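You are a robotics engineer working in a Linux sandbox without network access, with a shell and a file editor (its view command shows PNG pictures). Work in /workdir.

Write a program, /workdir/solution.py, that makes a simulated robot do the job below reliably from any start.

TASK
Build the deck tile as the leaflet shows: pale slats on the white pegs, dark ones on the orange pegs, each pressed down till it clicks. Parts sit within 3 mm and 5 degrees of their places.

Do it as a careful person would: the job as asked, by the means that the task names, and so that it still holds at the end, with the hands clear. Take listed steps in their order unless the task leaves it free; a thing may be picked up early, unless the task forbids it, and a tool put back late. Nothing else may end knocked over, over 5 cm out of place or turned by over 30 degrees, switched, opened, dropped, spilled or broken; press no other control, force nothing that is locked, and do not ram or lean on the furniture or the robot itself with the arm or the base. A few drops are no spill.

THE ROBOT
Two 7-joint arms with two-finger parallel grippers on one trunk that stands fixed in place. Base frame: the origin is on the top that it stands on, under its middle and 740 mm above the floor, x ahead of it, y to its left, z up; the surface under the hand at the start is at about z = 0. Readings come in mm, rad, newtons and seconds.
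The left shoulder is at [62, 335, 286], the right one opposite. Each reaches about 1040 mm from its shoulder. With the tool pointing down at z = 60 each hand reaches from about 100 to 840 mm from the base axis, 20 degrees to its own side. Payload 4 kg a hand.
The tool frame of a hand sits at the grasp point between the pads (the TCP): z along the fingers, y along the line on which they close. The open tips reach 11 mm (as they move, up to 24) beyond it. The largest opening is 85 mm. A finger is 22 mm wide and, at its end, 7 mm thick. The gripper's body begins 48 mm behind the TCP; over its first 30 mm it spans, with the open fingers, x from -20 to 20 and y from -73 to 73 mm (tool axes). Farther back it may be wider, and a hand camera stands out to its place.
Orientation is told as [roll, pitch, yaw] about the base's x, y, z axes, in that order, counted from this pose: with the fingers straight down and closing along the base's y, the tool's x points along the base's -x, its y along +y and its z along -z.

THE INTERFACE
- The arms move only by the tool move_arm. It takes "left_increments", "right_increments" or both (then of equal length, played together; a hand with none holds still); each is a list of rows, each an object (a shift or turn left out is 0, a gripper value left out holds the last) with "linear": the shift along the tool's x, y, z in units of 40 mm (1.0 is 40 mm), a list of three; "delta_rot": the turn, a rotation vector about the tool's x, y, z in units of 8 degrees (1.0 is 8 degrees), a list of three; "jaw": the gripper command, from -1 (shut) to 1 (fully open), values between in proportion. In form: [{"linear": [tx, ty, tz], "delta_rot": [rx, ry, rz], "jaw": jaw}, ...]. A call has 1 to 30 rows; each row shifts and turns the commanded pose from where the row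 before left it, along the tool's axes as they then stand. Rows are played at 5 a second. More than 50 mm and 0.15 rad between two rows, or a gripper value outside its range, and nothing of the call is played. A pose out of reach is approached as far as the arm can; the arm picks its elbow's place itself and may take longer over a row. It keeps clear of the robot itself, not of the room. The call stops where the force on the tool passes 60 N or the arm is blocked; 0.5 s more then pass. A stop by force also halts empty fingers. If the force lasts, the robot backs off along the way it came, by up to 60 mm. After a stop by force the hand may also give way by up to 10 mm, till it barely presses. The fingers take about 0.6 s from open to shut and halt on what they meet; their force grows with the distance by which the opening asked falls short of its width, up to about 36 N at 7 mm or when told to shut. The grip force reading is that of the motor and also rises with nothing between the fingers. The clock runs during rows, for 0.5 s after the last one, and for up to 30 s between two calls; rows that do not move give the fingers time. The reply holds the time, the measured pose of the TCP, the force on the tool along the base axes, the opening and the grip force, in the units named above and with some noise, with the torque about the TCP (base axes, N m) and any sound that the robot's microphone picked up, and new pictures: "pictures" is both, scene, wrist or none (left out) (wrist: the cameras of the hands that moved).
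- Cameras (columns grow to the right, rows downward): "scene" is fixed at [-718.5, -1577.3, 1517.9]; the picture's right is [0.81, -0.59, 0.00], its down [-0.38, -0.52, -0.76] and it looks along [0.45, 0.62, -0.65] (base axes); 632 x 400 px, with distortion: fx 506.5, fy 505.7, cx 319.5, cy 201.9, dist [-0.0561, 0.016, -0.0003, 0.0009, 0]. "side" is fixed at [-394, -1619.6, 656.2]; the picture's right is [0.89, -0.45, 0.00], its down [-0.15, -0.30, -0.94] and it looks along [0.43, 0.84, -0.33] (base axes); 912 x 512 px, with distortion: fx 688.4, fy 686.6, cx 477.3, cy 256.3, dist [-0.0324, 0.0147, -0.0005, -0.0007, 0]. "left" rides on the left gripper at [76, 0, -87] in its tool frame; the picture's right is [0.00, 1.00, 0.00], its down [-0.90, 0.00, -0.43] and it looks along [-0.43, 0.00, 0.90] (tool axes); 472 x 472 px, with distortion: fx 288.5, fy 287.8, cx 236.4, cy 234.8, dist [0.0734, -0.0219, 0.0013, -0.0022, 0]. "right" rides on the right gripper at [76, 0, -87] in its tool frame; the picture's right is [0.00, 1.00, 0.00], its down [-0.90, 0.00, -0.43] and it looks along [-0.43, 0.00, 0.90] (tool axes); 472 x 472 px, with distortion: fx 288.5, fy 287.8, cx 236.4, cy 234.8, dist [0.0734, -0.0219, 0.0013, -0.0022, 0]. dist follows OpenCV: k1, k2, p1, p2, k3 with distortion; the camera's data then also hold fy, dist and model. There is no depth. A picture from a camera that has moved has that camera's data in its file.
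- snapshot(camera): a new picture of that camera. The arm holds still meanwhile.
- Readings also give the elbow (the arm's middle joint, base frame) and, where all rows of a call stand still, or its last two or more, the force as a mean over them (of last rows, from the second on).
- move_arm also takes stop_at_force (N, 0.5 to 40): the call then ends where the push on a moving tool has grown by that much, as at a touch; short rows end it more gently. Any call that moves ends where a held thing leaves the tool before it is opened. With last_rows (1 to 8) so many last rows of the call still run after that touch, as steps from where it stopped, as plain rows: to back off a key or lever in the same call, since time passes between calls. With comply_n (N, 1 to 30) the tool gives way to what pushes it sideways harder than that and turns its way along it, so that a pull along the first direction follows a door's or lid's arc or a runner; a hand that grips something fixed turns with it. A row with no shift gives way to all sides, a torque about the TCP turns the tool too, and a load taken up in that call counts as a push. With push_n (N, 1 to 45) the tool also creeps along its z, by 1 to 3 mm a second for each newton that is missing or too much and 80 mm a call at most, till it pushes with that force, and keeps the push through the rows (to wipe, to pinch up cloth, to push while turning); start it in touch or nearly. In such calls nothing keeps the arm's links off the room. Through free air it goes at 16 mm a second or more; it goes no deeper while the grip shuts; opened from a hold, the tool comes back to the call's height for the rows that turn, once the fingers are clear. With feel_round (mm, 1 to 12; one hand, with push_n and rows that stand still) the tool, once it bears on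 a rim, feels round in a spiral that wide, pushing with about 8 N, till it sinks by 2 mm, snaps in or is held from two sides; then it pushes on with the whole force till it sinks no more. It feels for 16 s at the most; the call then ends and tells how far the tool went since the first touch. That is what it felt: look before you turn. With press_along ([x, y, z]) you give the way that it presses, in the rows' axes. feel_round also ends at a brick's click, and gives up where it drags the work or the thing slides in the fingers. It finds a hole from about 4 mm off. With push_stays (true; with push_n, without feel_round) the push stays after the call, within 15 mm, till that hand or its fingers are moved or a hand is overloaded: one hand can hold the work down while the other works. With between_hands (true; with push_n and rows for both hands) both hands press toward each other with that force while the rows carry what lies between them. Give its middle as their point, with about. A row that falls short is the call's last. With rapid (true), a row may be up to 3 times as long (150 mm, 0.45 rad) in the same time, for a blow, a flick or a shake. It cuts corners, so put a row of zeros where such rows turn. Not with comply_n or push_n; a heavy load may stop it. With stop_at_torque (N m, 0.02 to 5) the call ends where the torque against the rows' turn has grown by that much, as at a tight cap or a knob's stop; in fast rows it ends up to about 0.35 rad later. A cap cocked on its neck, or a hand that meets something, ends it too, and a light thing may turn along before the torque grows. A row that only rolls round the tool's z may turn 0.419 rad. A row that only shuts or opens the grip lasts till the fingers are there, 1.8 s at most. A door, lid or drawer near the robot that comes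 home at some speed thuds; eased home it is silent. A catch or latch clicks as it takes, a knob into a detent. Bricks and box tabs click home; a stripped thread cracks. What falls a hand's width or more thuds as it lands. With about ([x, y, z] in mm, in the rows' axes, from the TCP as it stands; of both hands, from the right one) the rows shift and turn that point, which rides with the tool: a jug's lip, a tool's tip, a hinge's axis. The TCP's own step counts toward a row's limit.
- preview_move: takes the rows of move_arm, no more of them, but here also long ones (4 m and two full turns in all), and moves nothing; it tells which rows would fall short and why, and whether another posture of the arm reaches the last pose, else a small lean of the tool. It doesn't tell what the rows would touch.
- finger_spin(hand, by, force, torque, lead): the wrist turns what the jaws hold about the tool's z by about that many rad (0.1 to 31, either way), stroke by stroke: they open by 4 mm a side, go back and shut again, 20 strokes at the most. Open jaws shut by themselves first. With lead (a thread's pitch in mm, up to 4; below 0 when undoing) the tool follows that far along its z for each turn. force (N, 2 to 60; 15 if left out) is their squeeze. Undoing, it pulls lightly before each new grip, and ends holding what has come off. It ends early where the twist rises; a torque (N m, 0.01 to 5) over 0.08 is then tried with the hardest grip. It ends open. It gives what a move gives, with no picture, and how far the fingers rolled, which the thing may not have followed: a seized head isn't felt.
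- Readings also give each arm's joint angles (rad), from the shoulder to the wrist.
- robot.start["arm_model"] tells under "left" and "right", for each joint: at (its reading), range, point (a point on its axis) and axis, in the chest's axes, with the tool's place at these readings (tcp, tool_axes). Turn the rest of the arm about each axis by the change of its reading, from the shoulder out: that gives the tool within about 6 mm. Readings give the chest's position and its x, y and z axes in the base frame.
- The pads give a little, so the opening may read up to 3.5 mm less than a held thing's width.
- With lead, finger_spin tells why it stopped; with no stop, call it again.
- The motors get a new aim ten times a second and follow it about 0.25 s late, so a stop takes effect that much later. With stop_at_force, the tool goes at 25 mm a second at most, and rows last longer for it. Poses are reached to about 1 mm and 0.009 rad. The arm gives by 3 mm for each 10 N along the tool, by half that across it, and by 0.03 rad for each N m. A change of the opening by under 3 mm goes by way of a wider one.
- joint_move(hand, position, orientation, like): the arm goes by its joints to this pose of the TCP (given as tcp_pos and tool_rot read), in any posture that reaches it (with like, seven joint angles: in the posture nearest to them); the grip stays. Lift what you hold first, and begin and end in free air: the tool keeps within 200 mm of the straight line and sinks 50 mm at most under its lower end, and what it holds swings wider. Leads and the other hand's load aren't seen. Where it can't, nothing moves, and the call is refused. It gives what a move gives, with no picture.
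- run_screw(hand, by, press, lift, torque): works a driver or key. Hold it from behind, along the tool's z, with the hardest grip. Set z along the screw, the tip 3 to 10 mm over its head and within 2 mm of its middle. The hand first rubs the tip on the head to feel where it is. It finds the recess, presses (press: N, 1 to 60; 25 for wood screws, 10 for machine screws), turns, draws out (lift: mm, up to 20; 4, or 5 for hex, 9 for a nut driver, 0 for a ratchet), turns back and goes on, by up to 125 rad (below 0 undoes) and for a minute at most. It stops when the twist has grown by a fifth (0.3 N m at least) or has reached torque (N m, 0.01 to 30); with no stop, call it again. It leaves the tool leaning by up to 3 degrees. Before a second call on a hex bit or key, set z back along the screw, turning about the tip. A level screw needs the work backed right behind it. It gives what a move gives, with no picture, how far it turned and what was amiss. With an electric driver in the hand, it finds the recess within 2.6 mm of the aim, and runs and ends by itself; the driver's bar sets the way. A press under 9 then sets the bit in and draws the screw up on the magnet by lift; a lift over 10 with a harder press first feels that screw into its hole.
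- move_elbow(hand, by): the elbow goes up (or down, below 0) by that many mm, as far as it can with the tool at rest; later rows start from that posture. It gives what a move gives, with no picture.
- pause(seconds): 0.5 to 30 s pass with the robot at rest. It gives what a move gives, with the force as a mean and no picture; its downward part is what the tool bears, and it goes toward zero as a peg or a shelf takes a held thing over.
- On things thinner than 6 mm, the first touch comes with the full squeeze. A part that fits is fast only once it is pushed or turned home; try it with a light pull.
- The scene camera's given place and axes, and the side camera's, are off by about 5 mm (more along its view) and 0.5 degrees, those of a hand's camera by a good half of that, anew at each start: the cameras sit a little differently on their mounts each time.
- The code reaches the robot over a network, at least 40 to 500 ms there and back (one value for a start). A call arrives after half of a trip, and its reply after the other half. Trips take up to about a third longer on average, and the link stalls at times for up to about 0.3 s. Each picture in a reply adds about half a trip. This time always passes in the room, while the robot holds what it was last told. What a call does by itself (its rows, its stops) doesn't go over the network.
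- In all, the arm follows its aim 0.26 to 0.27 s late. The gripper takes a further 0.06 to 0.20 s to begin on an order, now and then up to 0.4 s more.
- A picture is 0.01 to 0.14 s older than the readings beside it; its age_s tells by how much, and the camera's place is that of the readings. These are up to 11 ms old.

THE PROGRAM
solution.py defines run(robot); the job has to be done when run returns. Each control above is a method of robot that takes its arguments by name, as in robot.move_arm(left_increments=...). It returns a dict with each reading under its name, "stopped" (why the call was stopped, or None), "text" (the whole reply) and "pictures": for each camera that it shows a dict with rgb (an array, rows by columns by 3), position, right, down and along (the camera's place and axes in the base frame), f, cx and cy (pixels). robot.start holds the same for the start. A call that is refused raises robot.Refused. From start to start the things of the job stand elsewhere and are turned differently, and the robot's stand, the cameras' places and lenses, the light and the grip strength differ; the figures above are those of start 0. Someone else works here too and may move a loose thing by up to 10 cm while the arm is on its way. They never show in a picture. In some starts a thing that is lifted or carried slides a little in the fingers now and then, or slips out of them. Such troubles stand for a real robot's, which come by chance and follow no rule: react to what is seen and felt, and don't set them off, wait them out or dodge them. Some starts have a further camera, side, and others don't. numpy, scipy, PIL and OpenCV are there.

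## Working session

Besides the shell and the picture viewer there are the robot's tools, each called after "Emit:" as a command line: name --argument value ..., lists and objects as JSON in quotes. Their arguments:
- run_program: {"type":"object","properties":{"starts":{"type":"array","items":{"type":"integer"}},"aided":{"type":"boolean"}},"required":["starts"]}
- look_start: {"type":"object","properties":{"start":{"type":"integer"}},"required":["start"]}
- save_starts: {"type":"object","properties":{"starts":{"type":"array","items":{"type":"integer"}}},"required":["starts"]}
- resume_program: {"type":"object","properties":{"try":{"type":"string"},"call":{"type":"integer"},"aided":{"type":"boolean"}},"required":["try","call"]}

Start 0 reads:
clock: 0.0
left_tcp_pos: [457.6, 46.6, 273.4]
left_tool_rot: [0.0, 0.0, 0.002]
left_wrist_force: [0.3, -0.6, 0.8]
left_ft_torque: [0.02, 0.04, 0.0]
left_finger_gap: 85.0
left_grasp_force: 0.0
left_joint angles: [0.4, 0.482, -0.349, 1.368, 0.164, 1.321, 2.388]
left_elbow: [239.9, 261.7, 660.0]
right_tcp_pos: [472.5, -387.6, 328.3]
right_tool_rot: [0.0, -0.002, 0.002]
right_wrist_force: [-0.1, 0.3, 0.5]
right_ft_torque: [0.01, -0.01, 0.04]
right_finger_gap: 85.1
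right_grasp_force: 0.2
right_joint angles: [0.716, 0.463, 1.332, 1.52, -0.45, 1.51, -2.522]
right_elbow: [212.8, -211.3, 661.9]
chest position: [-0.1, -0.2, 285.8]
chest axes: [[1.0, 0.0004, 0.0], [-0.0004, 1.0, 0.0], [0.0, 0.0, 1.0]]
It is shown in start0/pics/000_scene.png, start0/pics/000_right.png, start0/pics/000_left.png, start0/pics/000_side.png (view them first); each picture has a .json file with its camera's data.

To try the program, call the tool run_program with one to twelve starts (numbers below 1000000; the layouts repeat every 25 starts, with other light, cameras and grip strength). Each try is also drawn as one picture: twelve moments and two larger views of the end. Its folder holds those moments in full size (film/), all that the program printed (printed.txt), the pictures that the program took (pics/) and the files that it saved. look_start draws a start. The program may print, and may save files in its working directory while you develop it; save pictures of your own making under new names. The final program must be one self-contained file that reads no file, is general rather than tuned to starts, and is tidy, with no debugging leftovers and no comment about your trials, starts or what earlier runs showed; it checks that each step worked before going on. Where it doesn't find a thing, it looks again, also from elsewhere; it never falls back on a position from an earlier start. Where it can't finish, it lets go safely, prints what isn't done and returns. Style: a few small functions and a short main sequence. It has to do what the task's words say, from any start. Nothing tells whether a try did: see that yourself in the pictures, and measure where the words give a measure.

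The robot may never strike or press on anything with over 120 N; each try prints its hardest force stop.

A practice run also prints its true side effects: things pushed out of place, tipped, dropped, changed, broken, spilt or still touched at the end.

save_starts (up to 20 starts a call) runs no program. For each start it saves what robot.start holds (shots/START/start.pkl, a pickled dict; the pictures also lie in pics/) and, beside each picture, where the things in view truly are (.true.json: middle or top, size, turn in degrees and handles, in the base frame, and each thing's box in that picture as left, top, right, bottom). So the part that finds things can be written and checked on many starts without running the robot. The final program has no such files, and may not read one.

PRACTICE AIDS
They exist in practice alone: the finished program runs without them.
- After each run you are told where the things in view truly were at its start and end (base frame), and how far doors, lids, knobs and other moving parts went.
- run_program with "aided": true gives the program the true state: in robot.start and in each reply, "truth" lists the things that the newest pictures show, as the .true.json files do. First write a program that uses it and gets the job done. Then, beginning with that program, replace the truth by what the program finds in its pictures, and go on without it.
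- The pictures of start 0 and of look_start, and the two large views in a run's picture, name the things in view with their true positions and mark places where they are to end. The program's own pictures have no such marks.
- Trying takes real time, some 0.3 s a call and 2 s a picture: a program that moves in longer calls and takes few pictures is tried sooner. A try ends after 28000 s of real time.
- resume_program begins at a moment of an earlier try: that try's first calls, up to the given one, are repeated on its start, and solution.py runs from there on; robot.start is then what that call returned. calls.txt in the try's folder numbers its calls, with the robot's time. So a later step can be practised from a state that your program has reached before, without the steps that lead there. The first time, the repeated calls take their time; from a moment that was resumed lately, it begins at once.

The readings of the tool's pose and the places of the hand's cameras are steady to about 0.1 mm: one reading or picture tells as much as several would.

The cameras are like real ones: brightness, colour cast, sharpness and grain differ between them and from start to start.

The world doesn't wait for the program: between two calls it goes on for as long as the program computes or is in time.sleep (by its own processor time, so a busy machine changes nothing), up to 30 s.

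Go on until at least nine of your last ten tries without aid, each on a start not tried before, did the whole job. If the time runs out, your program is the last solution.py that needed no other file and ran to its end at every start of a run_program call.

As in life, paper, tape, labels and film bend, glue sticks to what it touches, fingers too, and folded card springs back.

```bash
cd /workdir; ls -laR . | head -50; cat start0/pics/*.json; nproc; python3 -V
```

```text
.:
total 16
drwxr-xr-x  4 agent agent 4096 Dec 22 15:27 .
drwxr-xr-x 22 root  root  4096 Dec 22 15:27 ..
drwxr-xr-x  2 agent agent 4096 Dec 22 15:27 pics
drwxr-xr-x  3 agent agent 4096 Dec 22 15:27 start0

./pics:
total 8
drwxr-xr-x 2 agent agent 4096 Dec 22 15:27 .
drwxr-xr-x 4 agent agent 4096 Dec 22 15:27 ..

./start0:
total 12
drwxr-xr-x 3 agent agent 4096 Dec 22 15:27 .
drwxr-xr-x 4 agent agent 4096 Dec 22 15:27 ..
drwxr-xr-x 2 agent agent 4096 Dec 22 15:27 pics

./start0/pics:
total 1480
drwxr-xr-x 2 agent agent   4096 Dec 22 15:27 .
drwxr-xr-x 3 agent agent   4096 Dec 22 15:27 ..
-rw-r--r-- 1 agent agent    272 Jan  1  1970 000_left.json
-rw-r--r-- 1 agent agent 305296 Jan  1  1970 000_left.png
-rw-r--r-- 1 agent agent    274 Jan  1  1970 000_right.json
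-rw-r--r-- 1 agent agent 272940 Jan  1  1970 000_right.png
-rw-r--r-- 1 agent agent    277 Jan  1  1970 000_scene.json
-rw-r--r-- 1 agent agent 349563 Jan  1  1970 000_scene.png
-rw-r--r-- 1 agent agent    277 Jan  1  1970 000_side.json
-rw-r--r-- 1 agent agent 556593 Jan  1  1970 000_side.png
{"position": [380.6, 46.4, 360.1], "right": [-0.0013, 1.0, -0.0013], "down": [0.9032, 0.0017, 0.4291], "along": [0.4291, -0.0006, -0.9032], "f": 288.5, "cx": 236.4, "cy": 234.8, "fy": 287.8, "dist": [0.0734, -0.0219, 0.0013, -0.0022, 0], "model": "radial", "age_s": 0.021}{"position": [395.4, -387.1, 415.9], "right": [-0.0016, 1.0, -0.0023], "down": [0.9027, 0.0024, 0.4303], "along": [0.4303, -0.0013, -0.9027], "f": 288.5, "cx": 236.4, "cy": 234.8, "fy": 287.8, "dist": [0.0734, -0.0219, 0.0013, -0.0022, 0], "model": "radial", "age_s": 0.018}{"position": [-718.5, -1577.3, 1517.9], "right": [0.8083, -0.5888, 0.0], "down": [-0.3805, -0.5223, -0.7632], "along": [0.4493, 0.6169, -0.6462], "f": 506.5, "cx": 319.5, "cy": 201.9, "fy": 505.7, "dist": [-0.0561, 0.016, -0.0003, 0.0009, 0], "model": "radial", "age_s": 0.044}{"position": [-394.0, -1619.6, 656.2], "right": [0.8917, -0.4526, 0.0], "down": [-0.1501, -0.2957, -0.9434], "along": [0.427, 0.8412, -0.3317], "f": 688.4, "cx": 477.3, "cy": 256.3, "fy": 686.6, "dist": [-0.0324, 0.0147, -0.0005, -0.0007, 0], "model": "radial", "age_s": 0.029}2
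Python 3.13.15
```

View /workdir/start0/pics/000_scene.png

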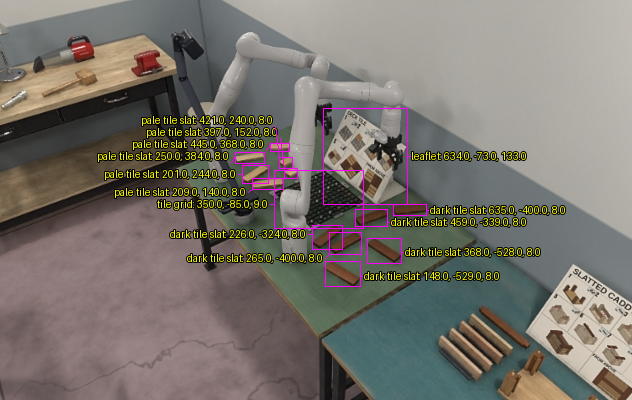

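View /workdir/start0/pics/000_right.png

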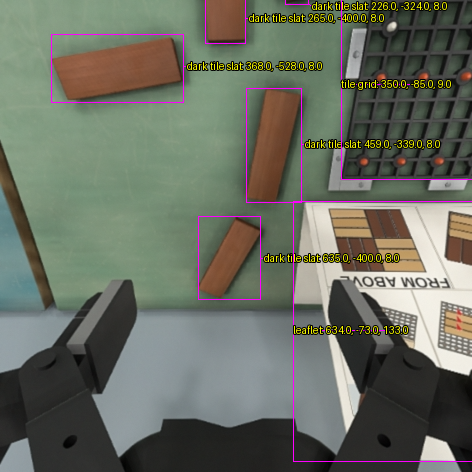

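View /workdir/start0/pics/000_left.png

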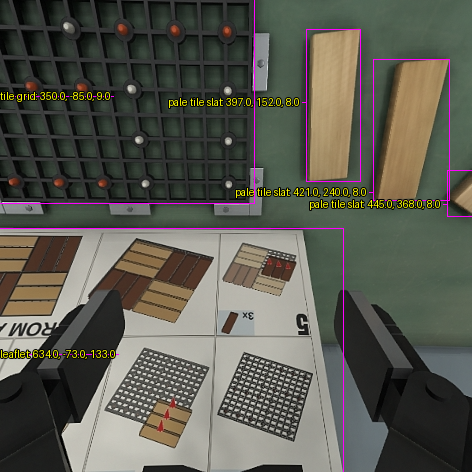

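View /workdir/start0/pics/000_side.png

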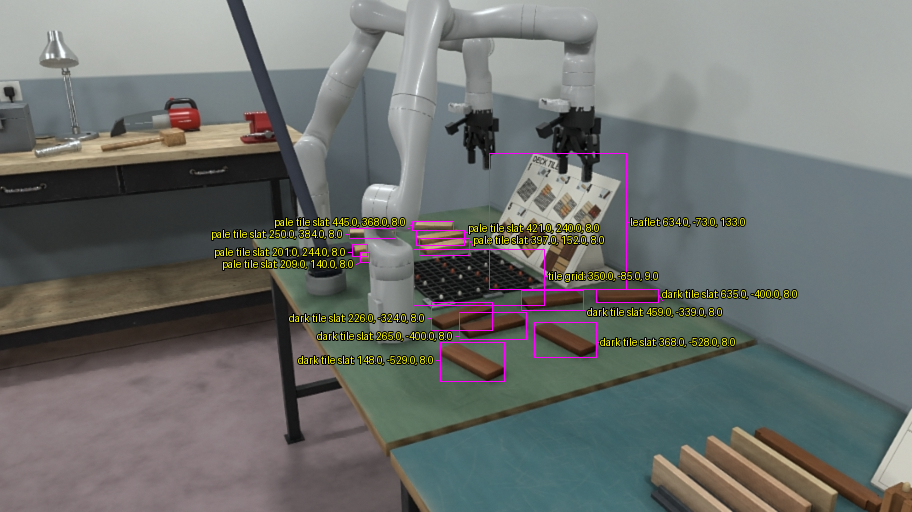

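Emit:
save_starts --starts '[0,1,2,3,4,5,6,7,8,9,10,11]'

```text
shots/0: start.pkl, pics/000_scene.true.json, pics/000_right.true.json, pics/000_left.true.json, pics/000_side.true.json
shots/1: start.pkl, pics/000_scene.true.json, pics/000_right.true.json, pics/000_left.true.json, pics/000_side.true.json
shots/2: start.pkl, pics/000_scene.true.json, pics/000_right.true.json, pics/000_left.true.json, pics/000_side.true.json
shots/3: start.pkl, pics/000_scene.true.json, pics/000_right.true.json, pics/000_left.true.json, pics/000_side.true.json
shots/4: start.pkl, pics/000_scene.true.json, pics/000_right.true.json, pics/000_left.true.json, pics/000_side.true.json
shots/5: start.pkl, pics/000_scene.true.json, pics/000_right.true.json, pics/000_left.true.json, pics/000_side.true.json
shots/6: start.pkl, pics/000_scene.true.json, pics/000_right.true.json, pics/000_left.true.json, pics/000_side.true.json
shots/7: start.pkl, pics/000_scene.true.json, pics/000_right.true.json, pics/000_left.true.json, pics/000_side.true.json
shots/8: start.pkl, pics/000_scene.true.json, pics/000_right.true.json, pics/000_left.true.json, pics/000_side.true.json
shots/9: start.pkl, pics/000_scene.true.json, pics/000_right.true.json, pics/000_left.true.json, pics/000_side.true.json
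shots/10: start.pkl, pics/000_scene.true.json, pics/000_right.true.json, pics/000_left.true.json, pics/000_side.true.json
shots/11: start.pkl, pics/000_scene.true.json, pics/000_right.true.json, pics/000_left.true.json, pics/000_side.true.json
```

```bash
cd /workdir; ls shots/0 shots/0/pics; cat shots/0/pics/000_scene.true.json; python3 -c "
import pickle
d=pickle.load(open('shots/0/start.pkl','rb'))
for k,v in d.items():
    if k=='pictures':
        for c,p in v.items(): print(c,{a:(b if a!='rgb' else b.shape) for a,b in p.items()})
    else: print(k,repr(v))
"
```

```text
shots/0:
pics
start.pkl

shots/0/pics:
000_left.json
000_left.png
000_left.true.json
000_right.json
000_right.png
000_right.true.json
000_scene.json
000_scene.png
000_scene.true.json
000_side.json
000_side.png
000_side.true.json
{"time_s": 0.0, "things": [{"name": "pale tile slat", "centre": [209.0, 140.0, 8.0], "size": [144.0, 44.0, 16.0], "yaw": 155.0, "tilt": 0, "foot_top_z": [0.0, 16.0], "box": [252, 178, 283, 189]}, {"name": "pale tile slat", "centre": [201.0, 244.0, 8.0], "size": [144.0, 44.0, 16.0], "yaw": 13.0, "tilt": 0, "foot_top_z": [0.0, 16.0], "box": [242, 165, 268, 183]}, {"name": "pale tile slat", "centre": [250.0, 384.0, 8.0], "size": [144.0, 44.0, 16.0], "yaw": 162.0, "tilt": 0, "foot_top_z": [0.0, 16.0], "box": [235, 152, 264, 163]}, {"name": "pale tile slat", "centre": [397.0, 152.0, 8.0], "size": [144.0, 44.0, 16.0], "yaw": 5.0, "tilt": 0, "foot_top_z": [0.0, 16.0], "box": [284, 168, 297, 178]}, {"name": "pale tile slat", "centre": [421.0, 240.0, 8.0], "size": [144.0, 44.0, 16.0], "yaw": 3.0, "tilt": 0, "foot_top_z": [0.0, 16.0], "box": [279, 157, 292, 168]}, {"name": "pale tile slat", "centre": [445.0, 368.0, 8.0], "size": [144.0, 44.0, 16.0], "yaw": -31.0, "tilt": 0, "foot_top_z":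 [0.0, 16.0], "box": [270, 143, 289, 151]}, {"name": "dark tile slat", "centre": [226.0, -324.0, 8.0], "size": [44.0, 144.0, 16.0], "yaw": -78.0, "tilt": 0, "foot_top_z": [0.0, 16.0], "box": [312, 225, 342, 249]}, {"name": "dark tile slat", "centre": [265.0, -400.0, 8.0], "size": [44.0, 144.0, 16.0], "yaw": -89.0, "tilt": 0, "foot_top_z": [0.0, 16.0], "box": [329, 232, 361, 254]}, {"name": "dark tile slat", "centre": [148.0, -529.0, 8.0], "size": [44.0, 144.0, 16.0], "yaw": 15.0, "tilt": 0, "foot_top_z": [0.0, 16.0], "box": [325, 261, 360, 286]}, {"name": "dark tile slat", "centre": [459.0, -339.0, 8.0], "size": [44.0, 144.0, 16.0], "yaw": 81.0, "tilt": 0, "foot_top_z": [0.0, 16.0], "box": [355, 209, 387, 226]}, {"name": "dark tile slat", "centre": [368.0, -528.0, 8.0], "size": [44.0, 144.0, 16.0], "yaw": 10.0, "tilt": 0, "foot_top_z": [0.0, 16.0], "box": [367, 238, 401, 263]}, {"name": "dark tile slat", "centre": [635.0, -400.0, 8.0], "size": [44.0, 144.0, 16.0], "yaw": 63.0, "tilt": 0, "foot_top_z": [0.0, 16.0], "box": [393, 204, 426, 215]}, {"name": "leaflet", "centre": [634.0, -73.0, 133.0], "size": [420.0, 193.0, 265.0], "yaw": -90.0, "tilt": 0, "foot_top_z": [0.0, 265.0], "box": [323, 108, 407, 204]}, {"name": "tile grid", "centre": [350.0, -85.0, 9.0], "size": [300.0, 300.0, 18.0], "yaw": -90.0, "tilt": 0, "foot_top_z": [0.0, 18.0], "box": [274, 170, 363, 228]}]}stopped None
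text 'clock: 0.0\nleft_tcp_pos: [457.6, 46.6, 273.4]\nleft_tool_rot: [0.0, 0.0, 0.002]\nleft_wrist_force: [0.3, -0.6, 0.8]\nleft_ft_torque: [0.02, 0.04, 0.0]\nleft_finger_gap: 85.0\nleft_grasp_force: 0.0\nleft_joint angles: [0.4, 0.482, -0.349, 1.368, 0.164, 1.321, 2.388]\nleft_elbow: [239.9, 261.7, 660.0]\nright_tcp_pos: [472.5, -387.6, 328.3]\nright_tool_rot: [0.0, -0.002, 0.002]\nright_wrist_force: [-0.1, 0.3, 0.5]\nright_ft_torque: [0.01, -0.01, 0.04]\nright_finger_gap: 85.1\nright_grasp_force: 0.2\nright_joint angles: [0.716, 0.463, 1.332, 1.52, -0.45, 1.51, -2.522]\nright_elbow: [212.8, -211.3, 661.9]\nchest position: [-0.1, -0.2, 285.8]\nchest axes: [[1.0, 0.0004, 0.0], [-0.0004, 1.0, 0.0], [0.0, 0.0, 1.0]]'
clock 0.0
left_tcp_pos [457.6, 46.6, 273.4]
left_tool_rot [0.0, 0.0, 0.002]
left_wrist_force [0.3, -0.6, 0.8]
left_ft_torque [0.02, 0.04, 0.0]
left_finger_gap 85.0
left_grasp_force 0.0
left_joint angles [0.4, 0.482, -0.349, 1.368, 0.164, 1.321, 2.388]
left_elbow [239.9, 261.7, 660.0]
right_tcp_pos [472.5, -387.6, 328.3]
right_tool_rot [0.0, -0.002, 0.002]
right_wrist_force [-0.1, 0.3, 0.5]
right_ft_torque [0.01, -0.01, 0.04]
right_finger_gap 85.1
right_grasp_force 0.2
right_joint angles [0.716, 0.463, 1.332, 1.52, -0.45, 1.51, -2.522]
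right_elbow [212.8, -211.3, 661.9]
chest position [-0.1, -0.2, 285.8]
chest axes [[1.0, 0.0004, 0.0], [-0.0004, 1.0, 0.0], [0.0, 0.0, 1.0]]
scene {'position': array([ -718.5, -1577.3,  1517.9]), 'right': array([ 0.8083, -0.5888,  0.    ]), 'down': array([-0.3805, -0.5223, -0.7632]), 'along': array([ 0.4493,  0.6169, -0.6462]), 'f': 506.5, 'cx': 319.5, 'cy': 201.9, 'fy': 505.7, 'dist': array([-0.0561,  0.016 , -0.0003,  0.0009,  0.    ]), 'model': 'radial', 'age_s': 0.044, 'rgb': (400, 632, 3)}
right {'position': array([ 395.4, -387.1,  415.9]), 'right': array([-0.0016,  1.    , -0.0023]), 'down': array([0.9027, 0.0024, 0.4303]), 'along': array([ 0.4303, -0.0013, -0.9027]), 'f': 288.5, 'cx': 236.4, 'cy': 234.8, 'fy': 287.8, 'dist': array([ 0.0734, -0.0219,  0.0013, -0.0022,  0.    ]), 'model': 'radial', 'age_s': 0.018, 'rgb': (472, 472, 3)}
left {'position': array([380.6,  46.4, 360.1]), 'right': array([-0.0013,  1.    , -0.0013]), 'down': array([0.9032, 0.0017, 0.4291]), 'along': array([ 4.291e-01, -6.000e-04, -9.032e-01]), 'f': 288.5, 'cx': 236.4, 'cy': 234.8, 'fy': 287.8, 'dist': array([ 0.0734, -0.0219,  0.0013, -0.0022,  0.    ]), 'model': 'radial', 'age_s': 0.021, 'rgb': (472, 472, 3)}
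side {'position': array([ -394. , -1619.6,   656.2]), 'right': array([ 0.8917, -0.4526,  0.    ]), 'down': array([-0.1501, -0.2957, -0.9434]), 'along': array([ 0.427 ,  0.8412, -0.3317]), 'f': 688.4, 'cx': 477.3, 'cy': 256.3, 'fy': 686.6, 'dist': array([-0.0324,  0.0147, -0.0005, -0.0007,  0.    ]), 'model': 'radial', 'age_s': 0.029, 'rgb': (512, 912, 3)}
arm_model {'left': {'at': [0.40038, 0.48119, -0.34976, 1.36816, 0.16441, 1.32052, 2.38709], 'range': [[-3.05433, 3.05433], [-2.19911, 2.19911], [-3.05433, 3.05433], [0.03491, 2.53073], [-3.05433, 3.05433], [-2.04204, 2.04204], [-3.05433, 3.05433]], 'point': [[60.0, 330.0, -128.3], [62.1, 335.0, 0.0], [154.2, 302.9, 186.5], [239.8, 260.2, 374.0], [382.9, 117.2, 323.5], [457.6, 46.8, 297.2], [457.5, 46.6, 129.8]], 'axis': [[0.0, 0.0, -1.0], [0.3897, 0.9209, 0.0], [0.4262, -0.1804, 0.8865], [0.6459, 0.7468, -0.1586], [0.7062, -0.6633, -0.2475], [0.6846, 0.7289, 0.0], [0.0001, -0.0001, -1.0]], 'slides': [False, False, False, False, False, False, False], 'tcp': [457.5, 46.6, -12.3], 'tool_axes': [[-1.0, -0.0005, -0.0001], [-0.0005, 1.0, -0.0001], [0.0001, -0.0001, -1.0]]}, 'right': {'at': [0.71489, 0.46304, 1.33099, 1.51948, -0.44995, 1.50919, -2.52252], 'range': [[-3.05433, 3.05433], [-2.19911, 2.19911], [-3.05433, 3.05433], [0.03491, 2.53073], [-3.05433, 3.05433], [-2.04204, 2.04204], [-3.05433, 3.05433]], 'point': [[60.0, -330.0, -128.3], [63.5, -334.1, 0.0], [138.7, -277.3, 188.3], [212.8, -210.9, 373.7], [385.6, -326.7, 358.4], [471.9, -387.8, 352.1], [472.2, -387.8, 184.6]], 'axis': [[0.0, 0.0, 1.0], [-0.6555, 0.7552, 0.0], [-0.3373, -0.2928, -0.8947], [0.5006, 0.7491, -0.4339], [-0.8135, 0.5784, 0.06], [0.5795, 0.815, 0.0003], [-0.0014, 0.0007, 1.0]], 'slides': [False, False, False, False, False, False, False], 'tcp':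 [472.4, -387.9, 42.6], 'tool_axes': [[-1.0, -0.001, -0.0014], [-0.001, 1.0, -0.0007], [0.0014, -0.0007, -1.0]]}}
```

Emit:
save_starts --starts '[12,13,14,15,16,17,18,19,20,21,22,23,24]'

```text
shots/12: start.pkl, pics/000_scene.true.json, pics/000_right.true.json, pics/000_left.true.json, pics/000_side.true.json
shots/13: start.pkl, pics/000_scene.true.json, pics/000_right.true.json, pics/000_left.true.json, pics/000_side.true.json
shots/14: start.pkl, pics/000_scene.true.json, pics/000_right.true.json, pics/000_left.true.json, pics/000_side.true.json
shots/15: start.pkl, pics/000_scene.true.json, pics/000_right.true.json, pics/000_left.true.json, pics/000_side.true.json
shots/16: start.pkl, pics/000_scene.true.json, pics/000_right.true.json, pics/000_left.true.json, pics/000_side.true.json
shots/17: start.pkl, pics/000_scene.true.json, pics/000_right.true.json, pics/000_left.true.json, pics/000_side.true.json
shots/18: start.pkl, pics/000_scene.true.json, pics/000_right.true.json, pics/000_left.true.json, pics/000_side.true.json
shots/19: start.pkl, pics/000_scene.true.json, pics/000_right.true.json, pics/000_left.true.json, pics/000_side.true.json
shots/20: start.pkl, pics/000_scene.true.json, pics/000_right.true.json, pics/000_left.true.json, pics/000_side.true.json
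shots/21: start.pkl, pics/000_scene.true.json, pics/000_right.true.json, pics/000_left.true.json, pics/000_side.true.json
shots/22: start.pkl, pics/000_scene.true.json, pics/000_right.true.json, pics/000_left.true.json, pics/000_side.true.json
shots/23: start.pkl, pics/000_scene.true.json, pics/000_right.true.json, pics/000_left.true.json, pics/000_side.true.json
shots/24: start.pkl, pics/000_scene.true.json, pics/000_right.true.json, pics/000_left.true.json, pics/000_side.true.json
```

```bash
cd /workdir; cat > ov.py <<'E'
import json,pickle,numpy as np,cv2
tiles=[]
for s in range(25):
    d=pickle.load(open(f'shots/{s}/start.pkl','rb'))
    T={}
    for c in d['pictures']:
        for t in json.load(open(f'shots/{s}/pics/000_{c}.true.json'))['things']:
            T[(t['name'],tuple(t.get('centre',t.get('top'))))]=t
    print(s,list(d['pictures']),d['left_tcp_pos'],d['right_tcp_pos'],d['chest position'],d['pictures']['left']['f'],d['pictures']['left']['rgb'].shape,len(T))
    im=np.full((300,400,3),255,np.uint8)
    P=lambda x,y:(int(200-y/4),int(260-x/4))
    for t in T.values():
        if 'slat' not in t['name']: print('    ',t['name'],t['centre'],t['size'],t['yaw'])
        a=np.radians(t['yaw']);u=np.array([np.cos(a),np.sin(a)]);v=np.array([-u[1],u[0]])
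        pts=[np.array(t['centre'][:2])+u*i*t['size'][0]/2+v*j*t['size'][1]/2 for i,j in((1,1),(1,-1),(-1,-1),(-1,1))]
        col={'pa':(100,180,220),'da':(30,50,120),'ti':(0,0,0)}.get(t['name'][:2],(200,200,200))
        cv2.fillPoly(im,[np.array([P(*p) for p in pts])],col)
    print('    ',set((t['name'],tuple(t['size']),t['tilt'],tuple(t['foot_top_z'])) for t in T.values() if 'slat' in t['name']))
    for h in('left','right'):
        cv2.circle(im,P(*d['arm_model'][h]['point'][0][:2]),12,(255,0,0),1)
        cv2.circle(im,P(*d[h+'_tcp_pos'][:2]),3,(0,0,255),-1)
    cv2.putText(im,str(s),(5,20),0,.7,(0,0,0));cv2.rectangle(im,(0,0),(399,299),(0,0,0))
    tiles.append(im)
cv2.imwrite('ov.png',np.vstack([np.hstack(tiles[i*5:i*5+5]) for i in range(5)]))
E
python3 ov.py
```

```text
0 ['scene', 'right', 'left', 'side'] [457.6, 46.6, 273.4] [472.5, -387.6, 328.3] [-0.1, -0.2, 285.8] 288.5 (472, 472, 3) 14
     leaflet [634.0, -73.0, 133.0] [420.0, 193.0, 265.0] -90.0
     tile grid [350.0, -85.0, 9.0] [300.0, 300.0, 18.0] -90.0
     {('dark tile slat', (44.0, 144.0, 16.0), 0, (0.0, 16.0)), ('pale tile slat', (144.0, 44.0, 16.0), 0, (0.0, 16.0))}
1 ['scene', 'right', 'left', 'side'] [422.2, 182.2, 254.0] [481.6, -252.5, 311.1] [0.0, -0.1, 285.8] 288.5 (472, 472, 3) 14
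     tile grid [350.0, 15.0, 9.0] [300.0, 300.0, 18.0] -90.0
     leaflet [638.0, 31.0, 133.0] [420.0, 193.0, 265.0] -89.0
     {('dark tile slat', (44.0, 144.0, 16.0), 0, (0.0, 16.0)), ('pale tile slat', (144.0, 44.0, 16.0), 0, (0.0, 16.0))}
2 ['scene', 'right', 'left', 'side'] [414.7, 606.0, 276.2] [372.3, 56.3, 250.6] [0.0, 0.1, 285.7] 288.5 (472, 472, 3) 14
     tile grid [350.0, 215.0, 9.0] [300.0, 300.0, 18.0] -90.0
     leaflet [634.0, 178.0, 133.0] [420.0, 193.0, 265.0] -91.0
     {('dark tile slat', (44.0, 144.0, 16.0), 0, (0.0, 16.0)), ('pale tile slat', (144.0, 44.0, 16.0), 0, (0.0, 16.0))}
3 ['scene', 'right', 'left', 'side'] [376.1, -13.7, 249.0] [478.1, -557.0, 317.4] [0.0, 0.1, 285.8] 288.5 (472, 472, 3) 14
     tile grid [350.0, -185.0, 9.0] [300.0, 300.0, 18.0] -90.0
     leaflet [629.0, -176.0, 133.0] [420.0, 193.0, 265.0] -90.0
     {('dark tile slat', (44.0, 144.0, 16.0), 0, (0.0, 16.0)), ('pale tile slat', (144.0, 44.0, 16.0), 0, (0.0, 16.0))}
4 ['scene', 'right', 'left', 'side'] [538.0, -76.3, 310.5] [447.2, -620.5, 259.3] [-0.1, 0.1, 285.8] 288.5 (472, 472, 3) 14
     leaflet [641.0, -200.0, 133.0] [420.0, 193.0, 265.0] -89.0
     tile grid [350.0, -185.0, 9.0] [300.0, 300.0, 18.0] -90.0
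     {('dark tile slat', (44.0, 144.0, 16.0), 0, (0.0, 16.0)), ('pale tile slat', (144.0, 44.0, 16.0), 0, (0.0, 16.0))}
5 ['scene', 'right', 'left', 'side'] [445.2, 606.6, 278.6] [452.1, 84.1, 250.1] [-0.1, -0.0, 285.9] 288.5 (472, 472, 3) 14
     leaflet [639.0, 184.0, 133.0] [420.0, 193.0, 265.0] -92.0
     tile grid [350.0, 215.0, 9.0] [300.0, 300.0, 18.0] -90.0
     {('dark tile slat', (44.0, 144.0, 16.0), 0, (0.0, 16.0)), ('pale tile slat', (144.0, 44.0, 16.0), 0, (0.0, 16.0))}
6 ['scene', 'right', 'left', 'side'] [396.9, 232.1, 342.4] [430.9, -160.4, 316.6] [-0.0, 0.0, 285.8] 288.5 (472, 472, 3) 14
     leaflet [639.0, -11.0, 133.0] [420.0, 193.0, 265.0] -91.0
     tile grid [350.0, 15.0, 9.0] [300.0, 300.0, 18.0] -90.0
     {('dark tile slat', (44.0, 144.0, 16.0), 0, (0.0, 16.0)), ('pale tile slat', (144.0, 44.0, 16.0), 0, (0.0, 16.0))}
7 ['scene', 'right', 'left', 'side'] [506.7, 452.7, 276.4] [373.1, -47.6, 339.5] [-0.0, -0.2, 285.9] 288.5 (472, 472, 3) 14
     tile grid [350.0, 115.0, 9.0] [300.0, 300.0, 18.0] -90.0
     leaflet [631.0, 100.0, 133.0] [420.0, 193.0, 265.0] -89.0
     {('dark tile slat', (44.0, 144.0, 16.0), 0, (0.0, 16.0)), ('pale tile slat', (144.0, 44.0, 16.0), 0, (0.0, 16.0))}
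8 ['scene', 'right', 'left', 'side'] [413.5, 201.4, 295.6] [433.1, -154.6, 295.9] [-0.1, -0.1, 285.9] 288.5 (472, 472, 3) 14
     leaflet [485.0, 336.0, 133.0] [420.0, 193.0, 265.0] 0.0
     tile grid [485.0, 50.0, 9.0] [300.0, 300.0, 18.0] 0.0
     {('dark tile slat', (44.0, 144.0, 16.0), 0, (0.0, 16.0)), ('pale tile slat', (144.0, 44.0, 16.0), 0, (0.0, 16.0))}
9 ['scene', 'right', 'left', 'side'] [496.3, 221.3, 311.3] [439.0, -137.8, 294.3] [0.1, -0.1, 285.7] 288.5 (472, 472, 3) 14
     leaflet [643.0, 59.0, 133.0] [420.0, 193.0, 265.0] -89.0
     tile grid [350.0, 15.0, 9.0] [300.0, 300.0, 18.0] -90.0
     {('dark tile slat', (44.0, 144.0, 16.0), 0, (0.0, 16.0)), ('pale tile slat', (144.0, 44.0, 16.0), 0, (0.0, 16.0))}
10 ['scene', 'right', 'left', 'side'] [458.3, 560.8, 264.1] [376.1, 10.5, 306.2] [0.1, -0.0, 285.7] 288.5 (472, 472, 3) 14
     leaflet [643.0, 326.0, 133.0] [420.0, 193.0, 265.0] -91.0
     tile grid [350.0, 215.0, 9.0] [300.0, 300.0, 18.0] -90.0
     {('dark tile slat', (44.0, 144.0, 16.0), 0, (0.0, 16.0)), ('pale tile slat', (144.0, 44.0, 16.0), 0, (0.0, 16.0))}
11 ['scene', 'right', 'left', 'side'] [501.2, 210.1, 261.2] [428.2, -167.5, 273.6] [-0.0, 0.1, 285.7] 288.5 (472, 472, 3) 14
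     leaflet [645.0, -2.0, 133.0] [420.0, 193.0, 265.0] -91.0
     tile grid [350.0, 15.0, 9.0] [300.0, 300.0, 18.0] -90.0
     {('dark tile slat', (44.0, 144.0, 16.0), 0, (0.0, 16.0)), ('pale tile slat', (144.0, 44.0, 16.0), 0, (0.0, 16.0))}
12 ['scene', 'right', 'left', 'side'] [543.4, -7.5, 279.3] [481.4, -536.3, 292.8] [0.2, 0.1, 285.7] 288.5 (472, 472, 3) 14
     leaflet [645.0, -189.0, 133.0] [420.0, 193.0, 265.0] -91.0
     tile grid [350.0, -185.0, 9.0] [300.0, 300.0, 18.0] -90.0
     {('dark tile slat', (44.0, 144.0, 16.0), 0, (0.0, 16.0)), ('pale tile slat', (144.0, 44.0, 16.0), 0, (0.0, 16.0))}
13 ['scene', 'right', 'left', 'side'] [374.5, -37.3, 268.2] [406.0, -361.6, 299.6] [-0.1, 0.0, 285.7] 288.5 (472, 472, 3) 14
     tile grid [350.0, -85.0, 9.0] [300.0, 300.0, 18.0] -90.0
     leaflet [639.0, -65.0, 133.0] [420.0, 193.0, 265.0] -90.0
     {('dark tile slat', (44.0, 144.0, 16.0), 0, (0.0, 16.0)), ('pale tile slat', (144.0, 44.0, 16.0), 0, (0.0, 16.0))}
14 ['scene', 'right', 'left', 'side'] [424.2, 529.1, 286.9] [374.9, 32.9, 258.4] [0.1, 0.2, 285.7] 288.5 (472, 472, 3) 14
     tile grid [350.0, 215.0, 9.0] [300.0, 300.0, 18.0] -90.0
     leaflet [644.0, 249.0, 133.0] [420.0, 193.0, 265.0] -90.0
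     {('dark tile slat', (44.0, 144.0, 16.0), 0, (0.0, 16.0)), ('pale tile slat', (144.0, 44.0, 16.0), 0, (0.0, 16.0))}
15 ['scene', 'right', 'left', 'side'] [425.6, 547.9, 344.5] [375.9, 15.3, 281.7] [0.1, -0.1, 285.9] 288.5 (472, 472, 3) 14
     tile grid [350.0, 215.0, 9.0] [300.0, 300.0, 18.0] -90.0
     leaflet [640.0, 237.0, 133.0] [420.0, 193.0, 265.0] -91.0
     {('dark tile slat', (44.0, 144.0, 16.0), 0, (0.0, 16.0)), ('pale tile slat', (144.0, 44.0, 16.0), 0, (0.0, 16.0))}
16 ['scene', 'right', 'left', 'side'] [450.9, 89.8, 280.4] [502.5, -333.2, 251.0] [0.2, -0.0, 285.8] 288.5 (472, 472, 3) 14
     leaflet [589.0, -120.0, 133.0] [420.0, 193.0, 265.0] -92.0
     tile grid [300.0, -135.0, 9.0] [300.0, 300.0, 18.0] -90.0
     {('dark tile slat', (44.0, 144.0, 16.0), 0, (0.0, 16.0)), ('pale tile slat', (144.0, 44.0, 16.0), 0, (0.0, 16.0))}
17 ['scene', 'right', 'left', 'side'] [451.1, 89.5, 317.0] [451.9, -302.1, 341.9] [0.0, 0.2, 285.8] 288.5 (472, 472, 3) 14
     leaflet [636.0, -85.0, 133.0] [420.0, 193.0, 265.0] -90.0
     tile grid [350.0, -85.0, 9.0] [300.0, 300.0, 18.0] -90.0
     {('dark tile slat', (44.0, 144.0, 16.0), 0, (0.0, 16.0)), ('pale tile slat', (144.0, 44.0, 16.0), 0, (0.0, 16.0))}
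18 ['scene', 'right', 'left', 'side'] [486.1, 481.9, 311.6] [376.2, 0.6, 307.0] [-0.1, -0.0, 285.8] 288.5 (472, 472, 3) 14
     tile grid [350.0, 115.0, 9.0] [300.0, 300.0, 18.0] -90.0
     leaflet [639.0, 102.0, 133.0] [420.0, 193.0, 265.0] -87.0
     {('dark tile slat', (44.0, 144.0, 16.0), 0, (0.0, 16.0)), ('pale tile slat', (144.0, 44.0, 16.0), 0, (0.0, 16.0))}
19 ['scene', 'right', 'left', 'side'] [374.1, -37.9, 252.7] [439.4, -579.3, 289.6] [0.0, 0.2, 285.5] 288.5 (472, 472, 3) 14
     tile grid [350.0, -185.0, 9.0] [300.0, 300.0, 18.0] -90.0
     leaflet [647.0, -167.0, 133.0] [420.0, 193.0, 265.0] -91.0
     {('dark tile slat', (44.0, 144.0, 16.0), 0, (0.0, 16.0)), ('pale tile slat', (144.0, 44.0, 16.0), 0, (0.0, 16.0))}
20 ['scene', 'right', 'left', 'side'] [514.0, 581.5, 246.3] [374.6, 32.7, 250.5] [0.1, -0.1, 285.9] 288.5 (472, 472, 3) 14
     tile grid [350.0, 215.0, 9.0] [300.0, 300.0, 18.0] -90.0
     leaflet [635.0, 201.0, 133.0] [420.0, 193.0, 265.0] -90.0
     {('dark tile slat', (44.0, 144.0, 16.0), 0, (0.0, 16.0)), ('pale tile slat', (144.0, 44.0, 16.0), 0, (0.0, 16.0))}
21 ['scene', 'right', 'left', 'side'] [542.2, 34.0, 281.0] [404.2, -363.5, 303.7] [-0.1, 0.1, 285.6] 288.5 (472, 472, 3) 14
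     leaflet [636.0, -85.0, 133.0] [420.0, 193.0, 265.0] -90.0
     tile grid [350.0, -85.0, 9.0] [300.0, 300.0, 18.0] -90.0
     {('dark tile slat', (44.0, 144.0, 16.0), 0, (0.0, 16.0)), ('pale tile slat', (144.0, 44.0, 16.0), 0, (0.0, 16.0))}
22 ['scene', 'right', 'left', 'side'] [499.7, 213.7, 275.7] [437.6, -141.8, 341.7] [0.1, 0.0, 285.7] 288.5 (472, 472, 3) 14
     leaflet [638.0, 39.0, 133.0] [420.0, 193.0, 265.0] -88.0
     tile grid [350.0, 15.0, 9.0] [300.0, 300.0, 18.0] -90.0
     {('dark tile slat', (44.0, 144.0, 16.0), 0, (0.0, 16.0)), ('pale tile slat', (144.0, 44.0, 16.0), 0, (0.0, 16.0))}
23 ['scene', 'right', 'left', 'side'] [460.7, 611.2, 278.2] [376.2, 1.1, 259.7] [-0.0, 0.1, 285.8] 288.5 (472, 472, 3) 14
     tile grid [350.0, 215.0, 9.0] [300.0, 300.0, 18.0] -90.0
     leaflet [636.0, 215.0, 133.0] [420.0, 193.0, 265.0] -90.0
     {('dark tile slat', (44.0, 144.0, 16.0), 0, (0.0, 16.0)), ('pale tile slat', (144.0, 44.0, 16.0), 0, (0.0, 16.0))}
24 ['scene', 'right', 'left', 'side'] [374.5, -36.9, 335.1] [461.2, -550.3, 314.4] [-0.0, -0.0, 285.8] 288.5 (472, 472, 3) 14
     tile grid [350.0, -185.0, 9.0] [300.0, 300.0, 18.0] -90.0
     leaflet [639.0, -213.0, 133.0] [420.0, 193.0, 265.0] -88.0
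     {('dark tile slat', (44.0, 144.0, 16.0), 0, (0.0, 16.0)), ('pale tile slat', (144.0, 44.0, 16.0), 0, (0.0, 16.0))}
```

View /workdir/ov.png

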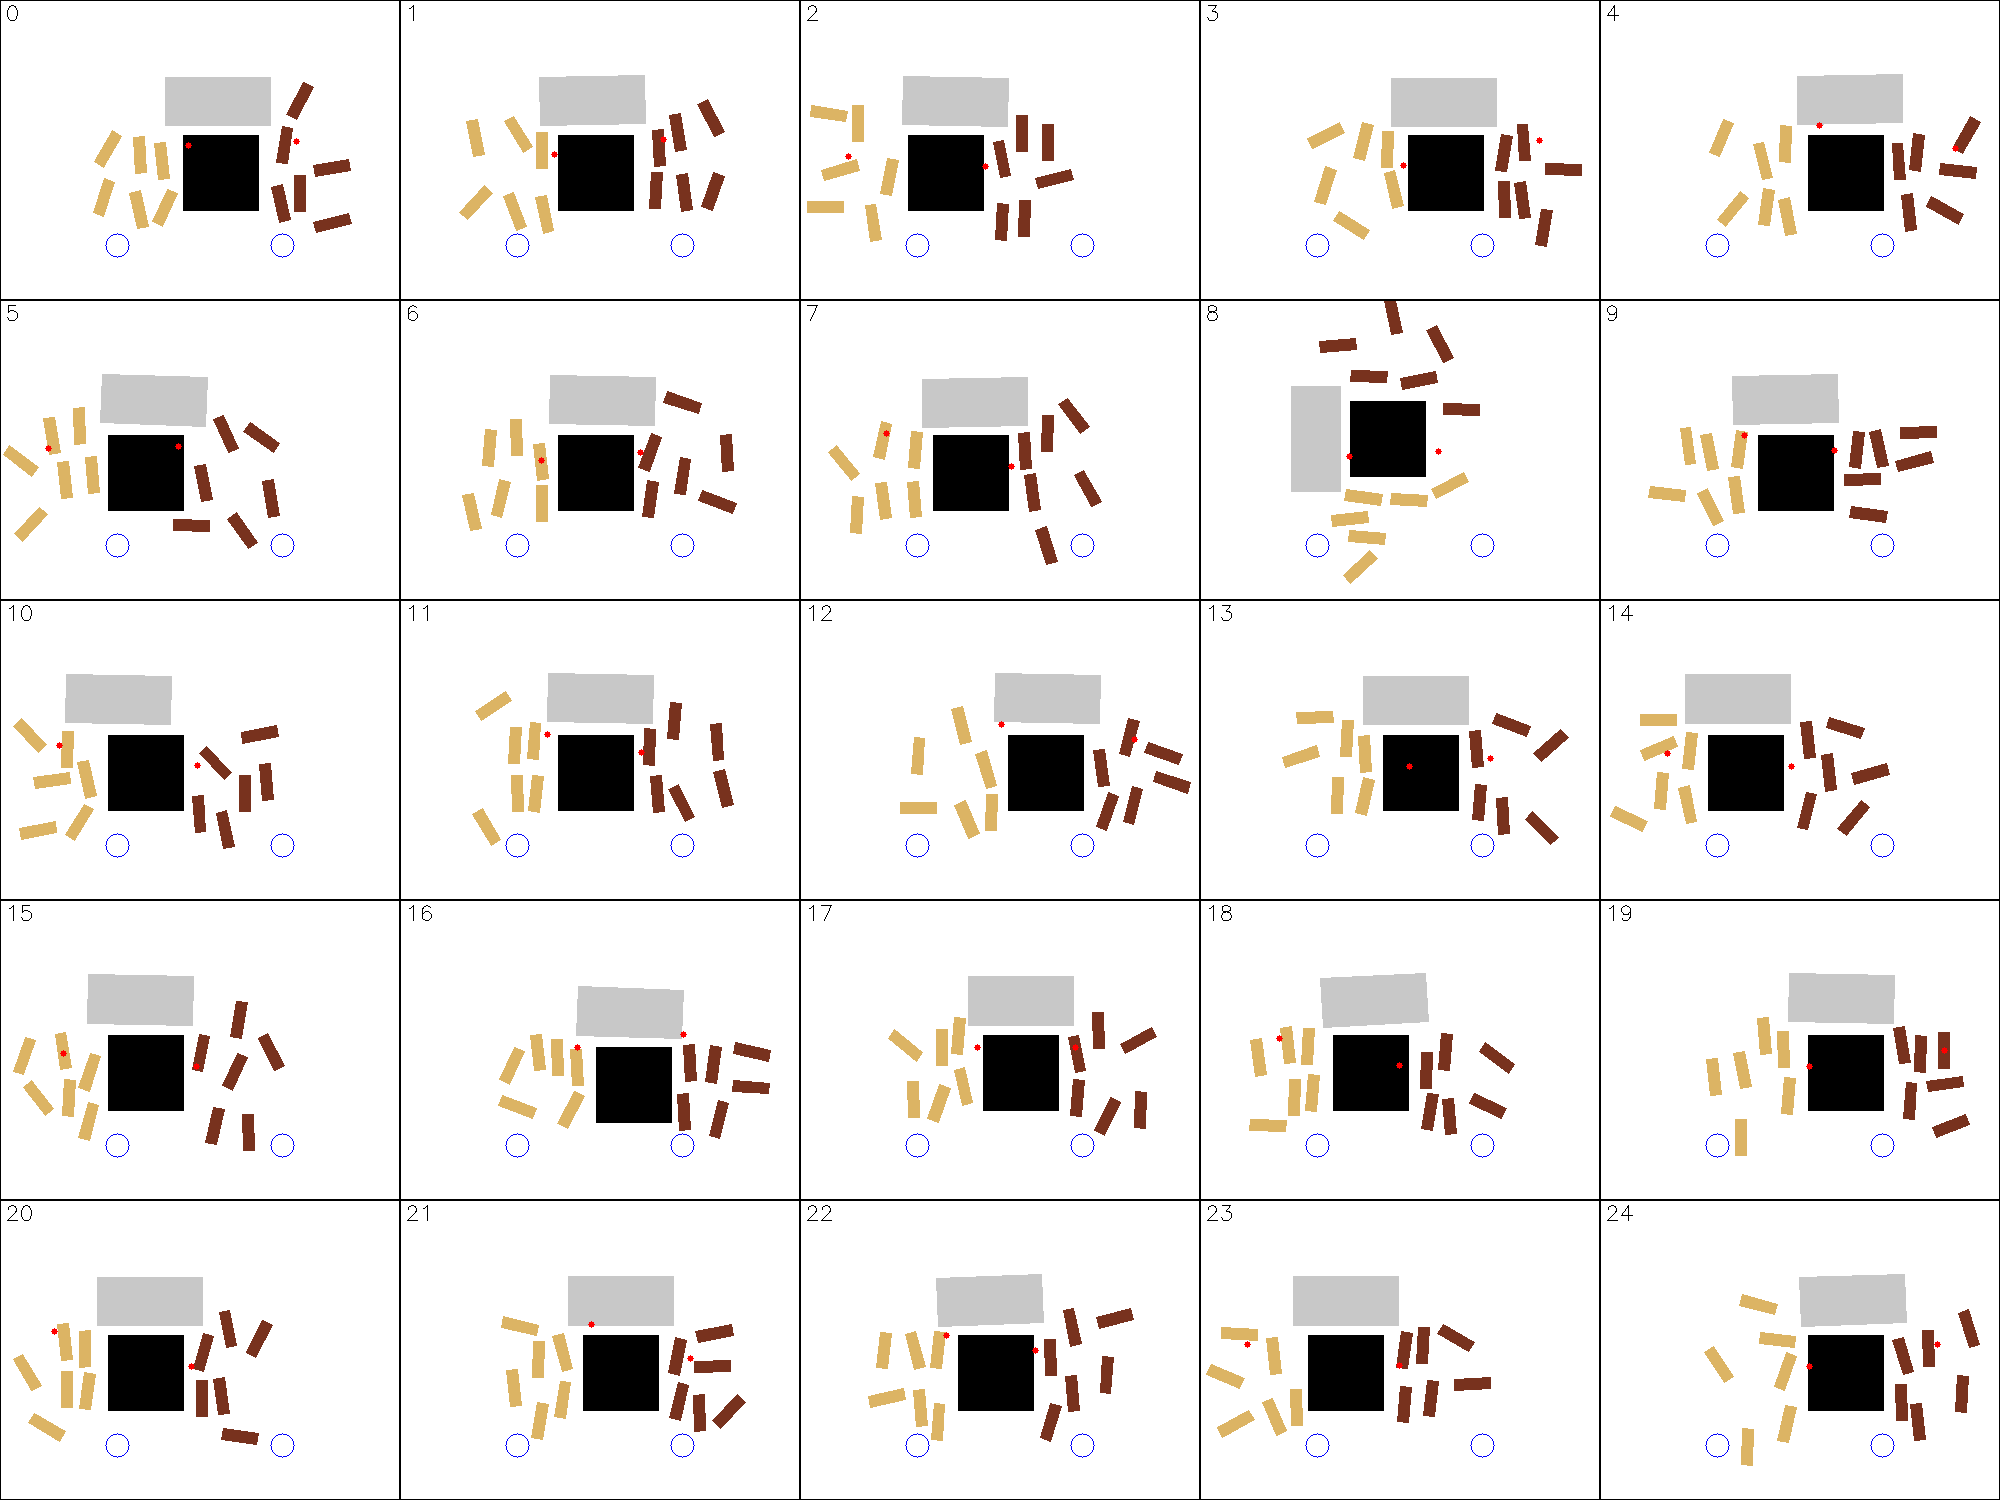

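```bash
cd /workdir; cat > m.py <<'E'
import pickle,numpy as np,cv2
ims=[];w=[]
for s in range(25):
    d=pickle.load(open(f'shots/{s}/start.pkl','rb'))
    ims.append(cv2.resize(d['pictures']['scene']['rgb'][...,::-1],(632,400)))
    w.append(np.hstack([d['pictures'][c]['rgb'][...,::-1] for c in('right','left')]))
cv2.imwrite('a.png',np.vstack([np.hstack(ims[i*3:i*3+3]) for i in range(4)]))
cv2.imwrite('b.png',np.vstack([np.hstack(w[i*2+1:i*2+3]) for i in range(4)]))
E
python3 m.py
```

```text
(no output)
```

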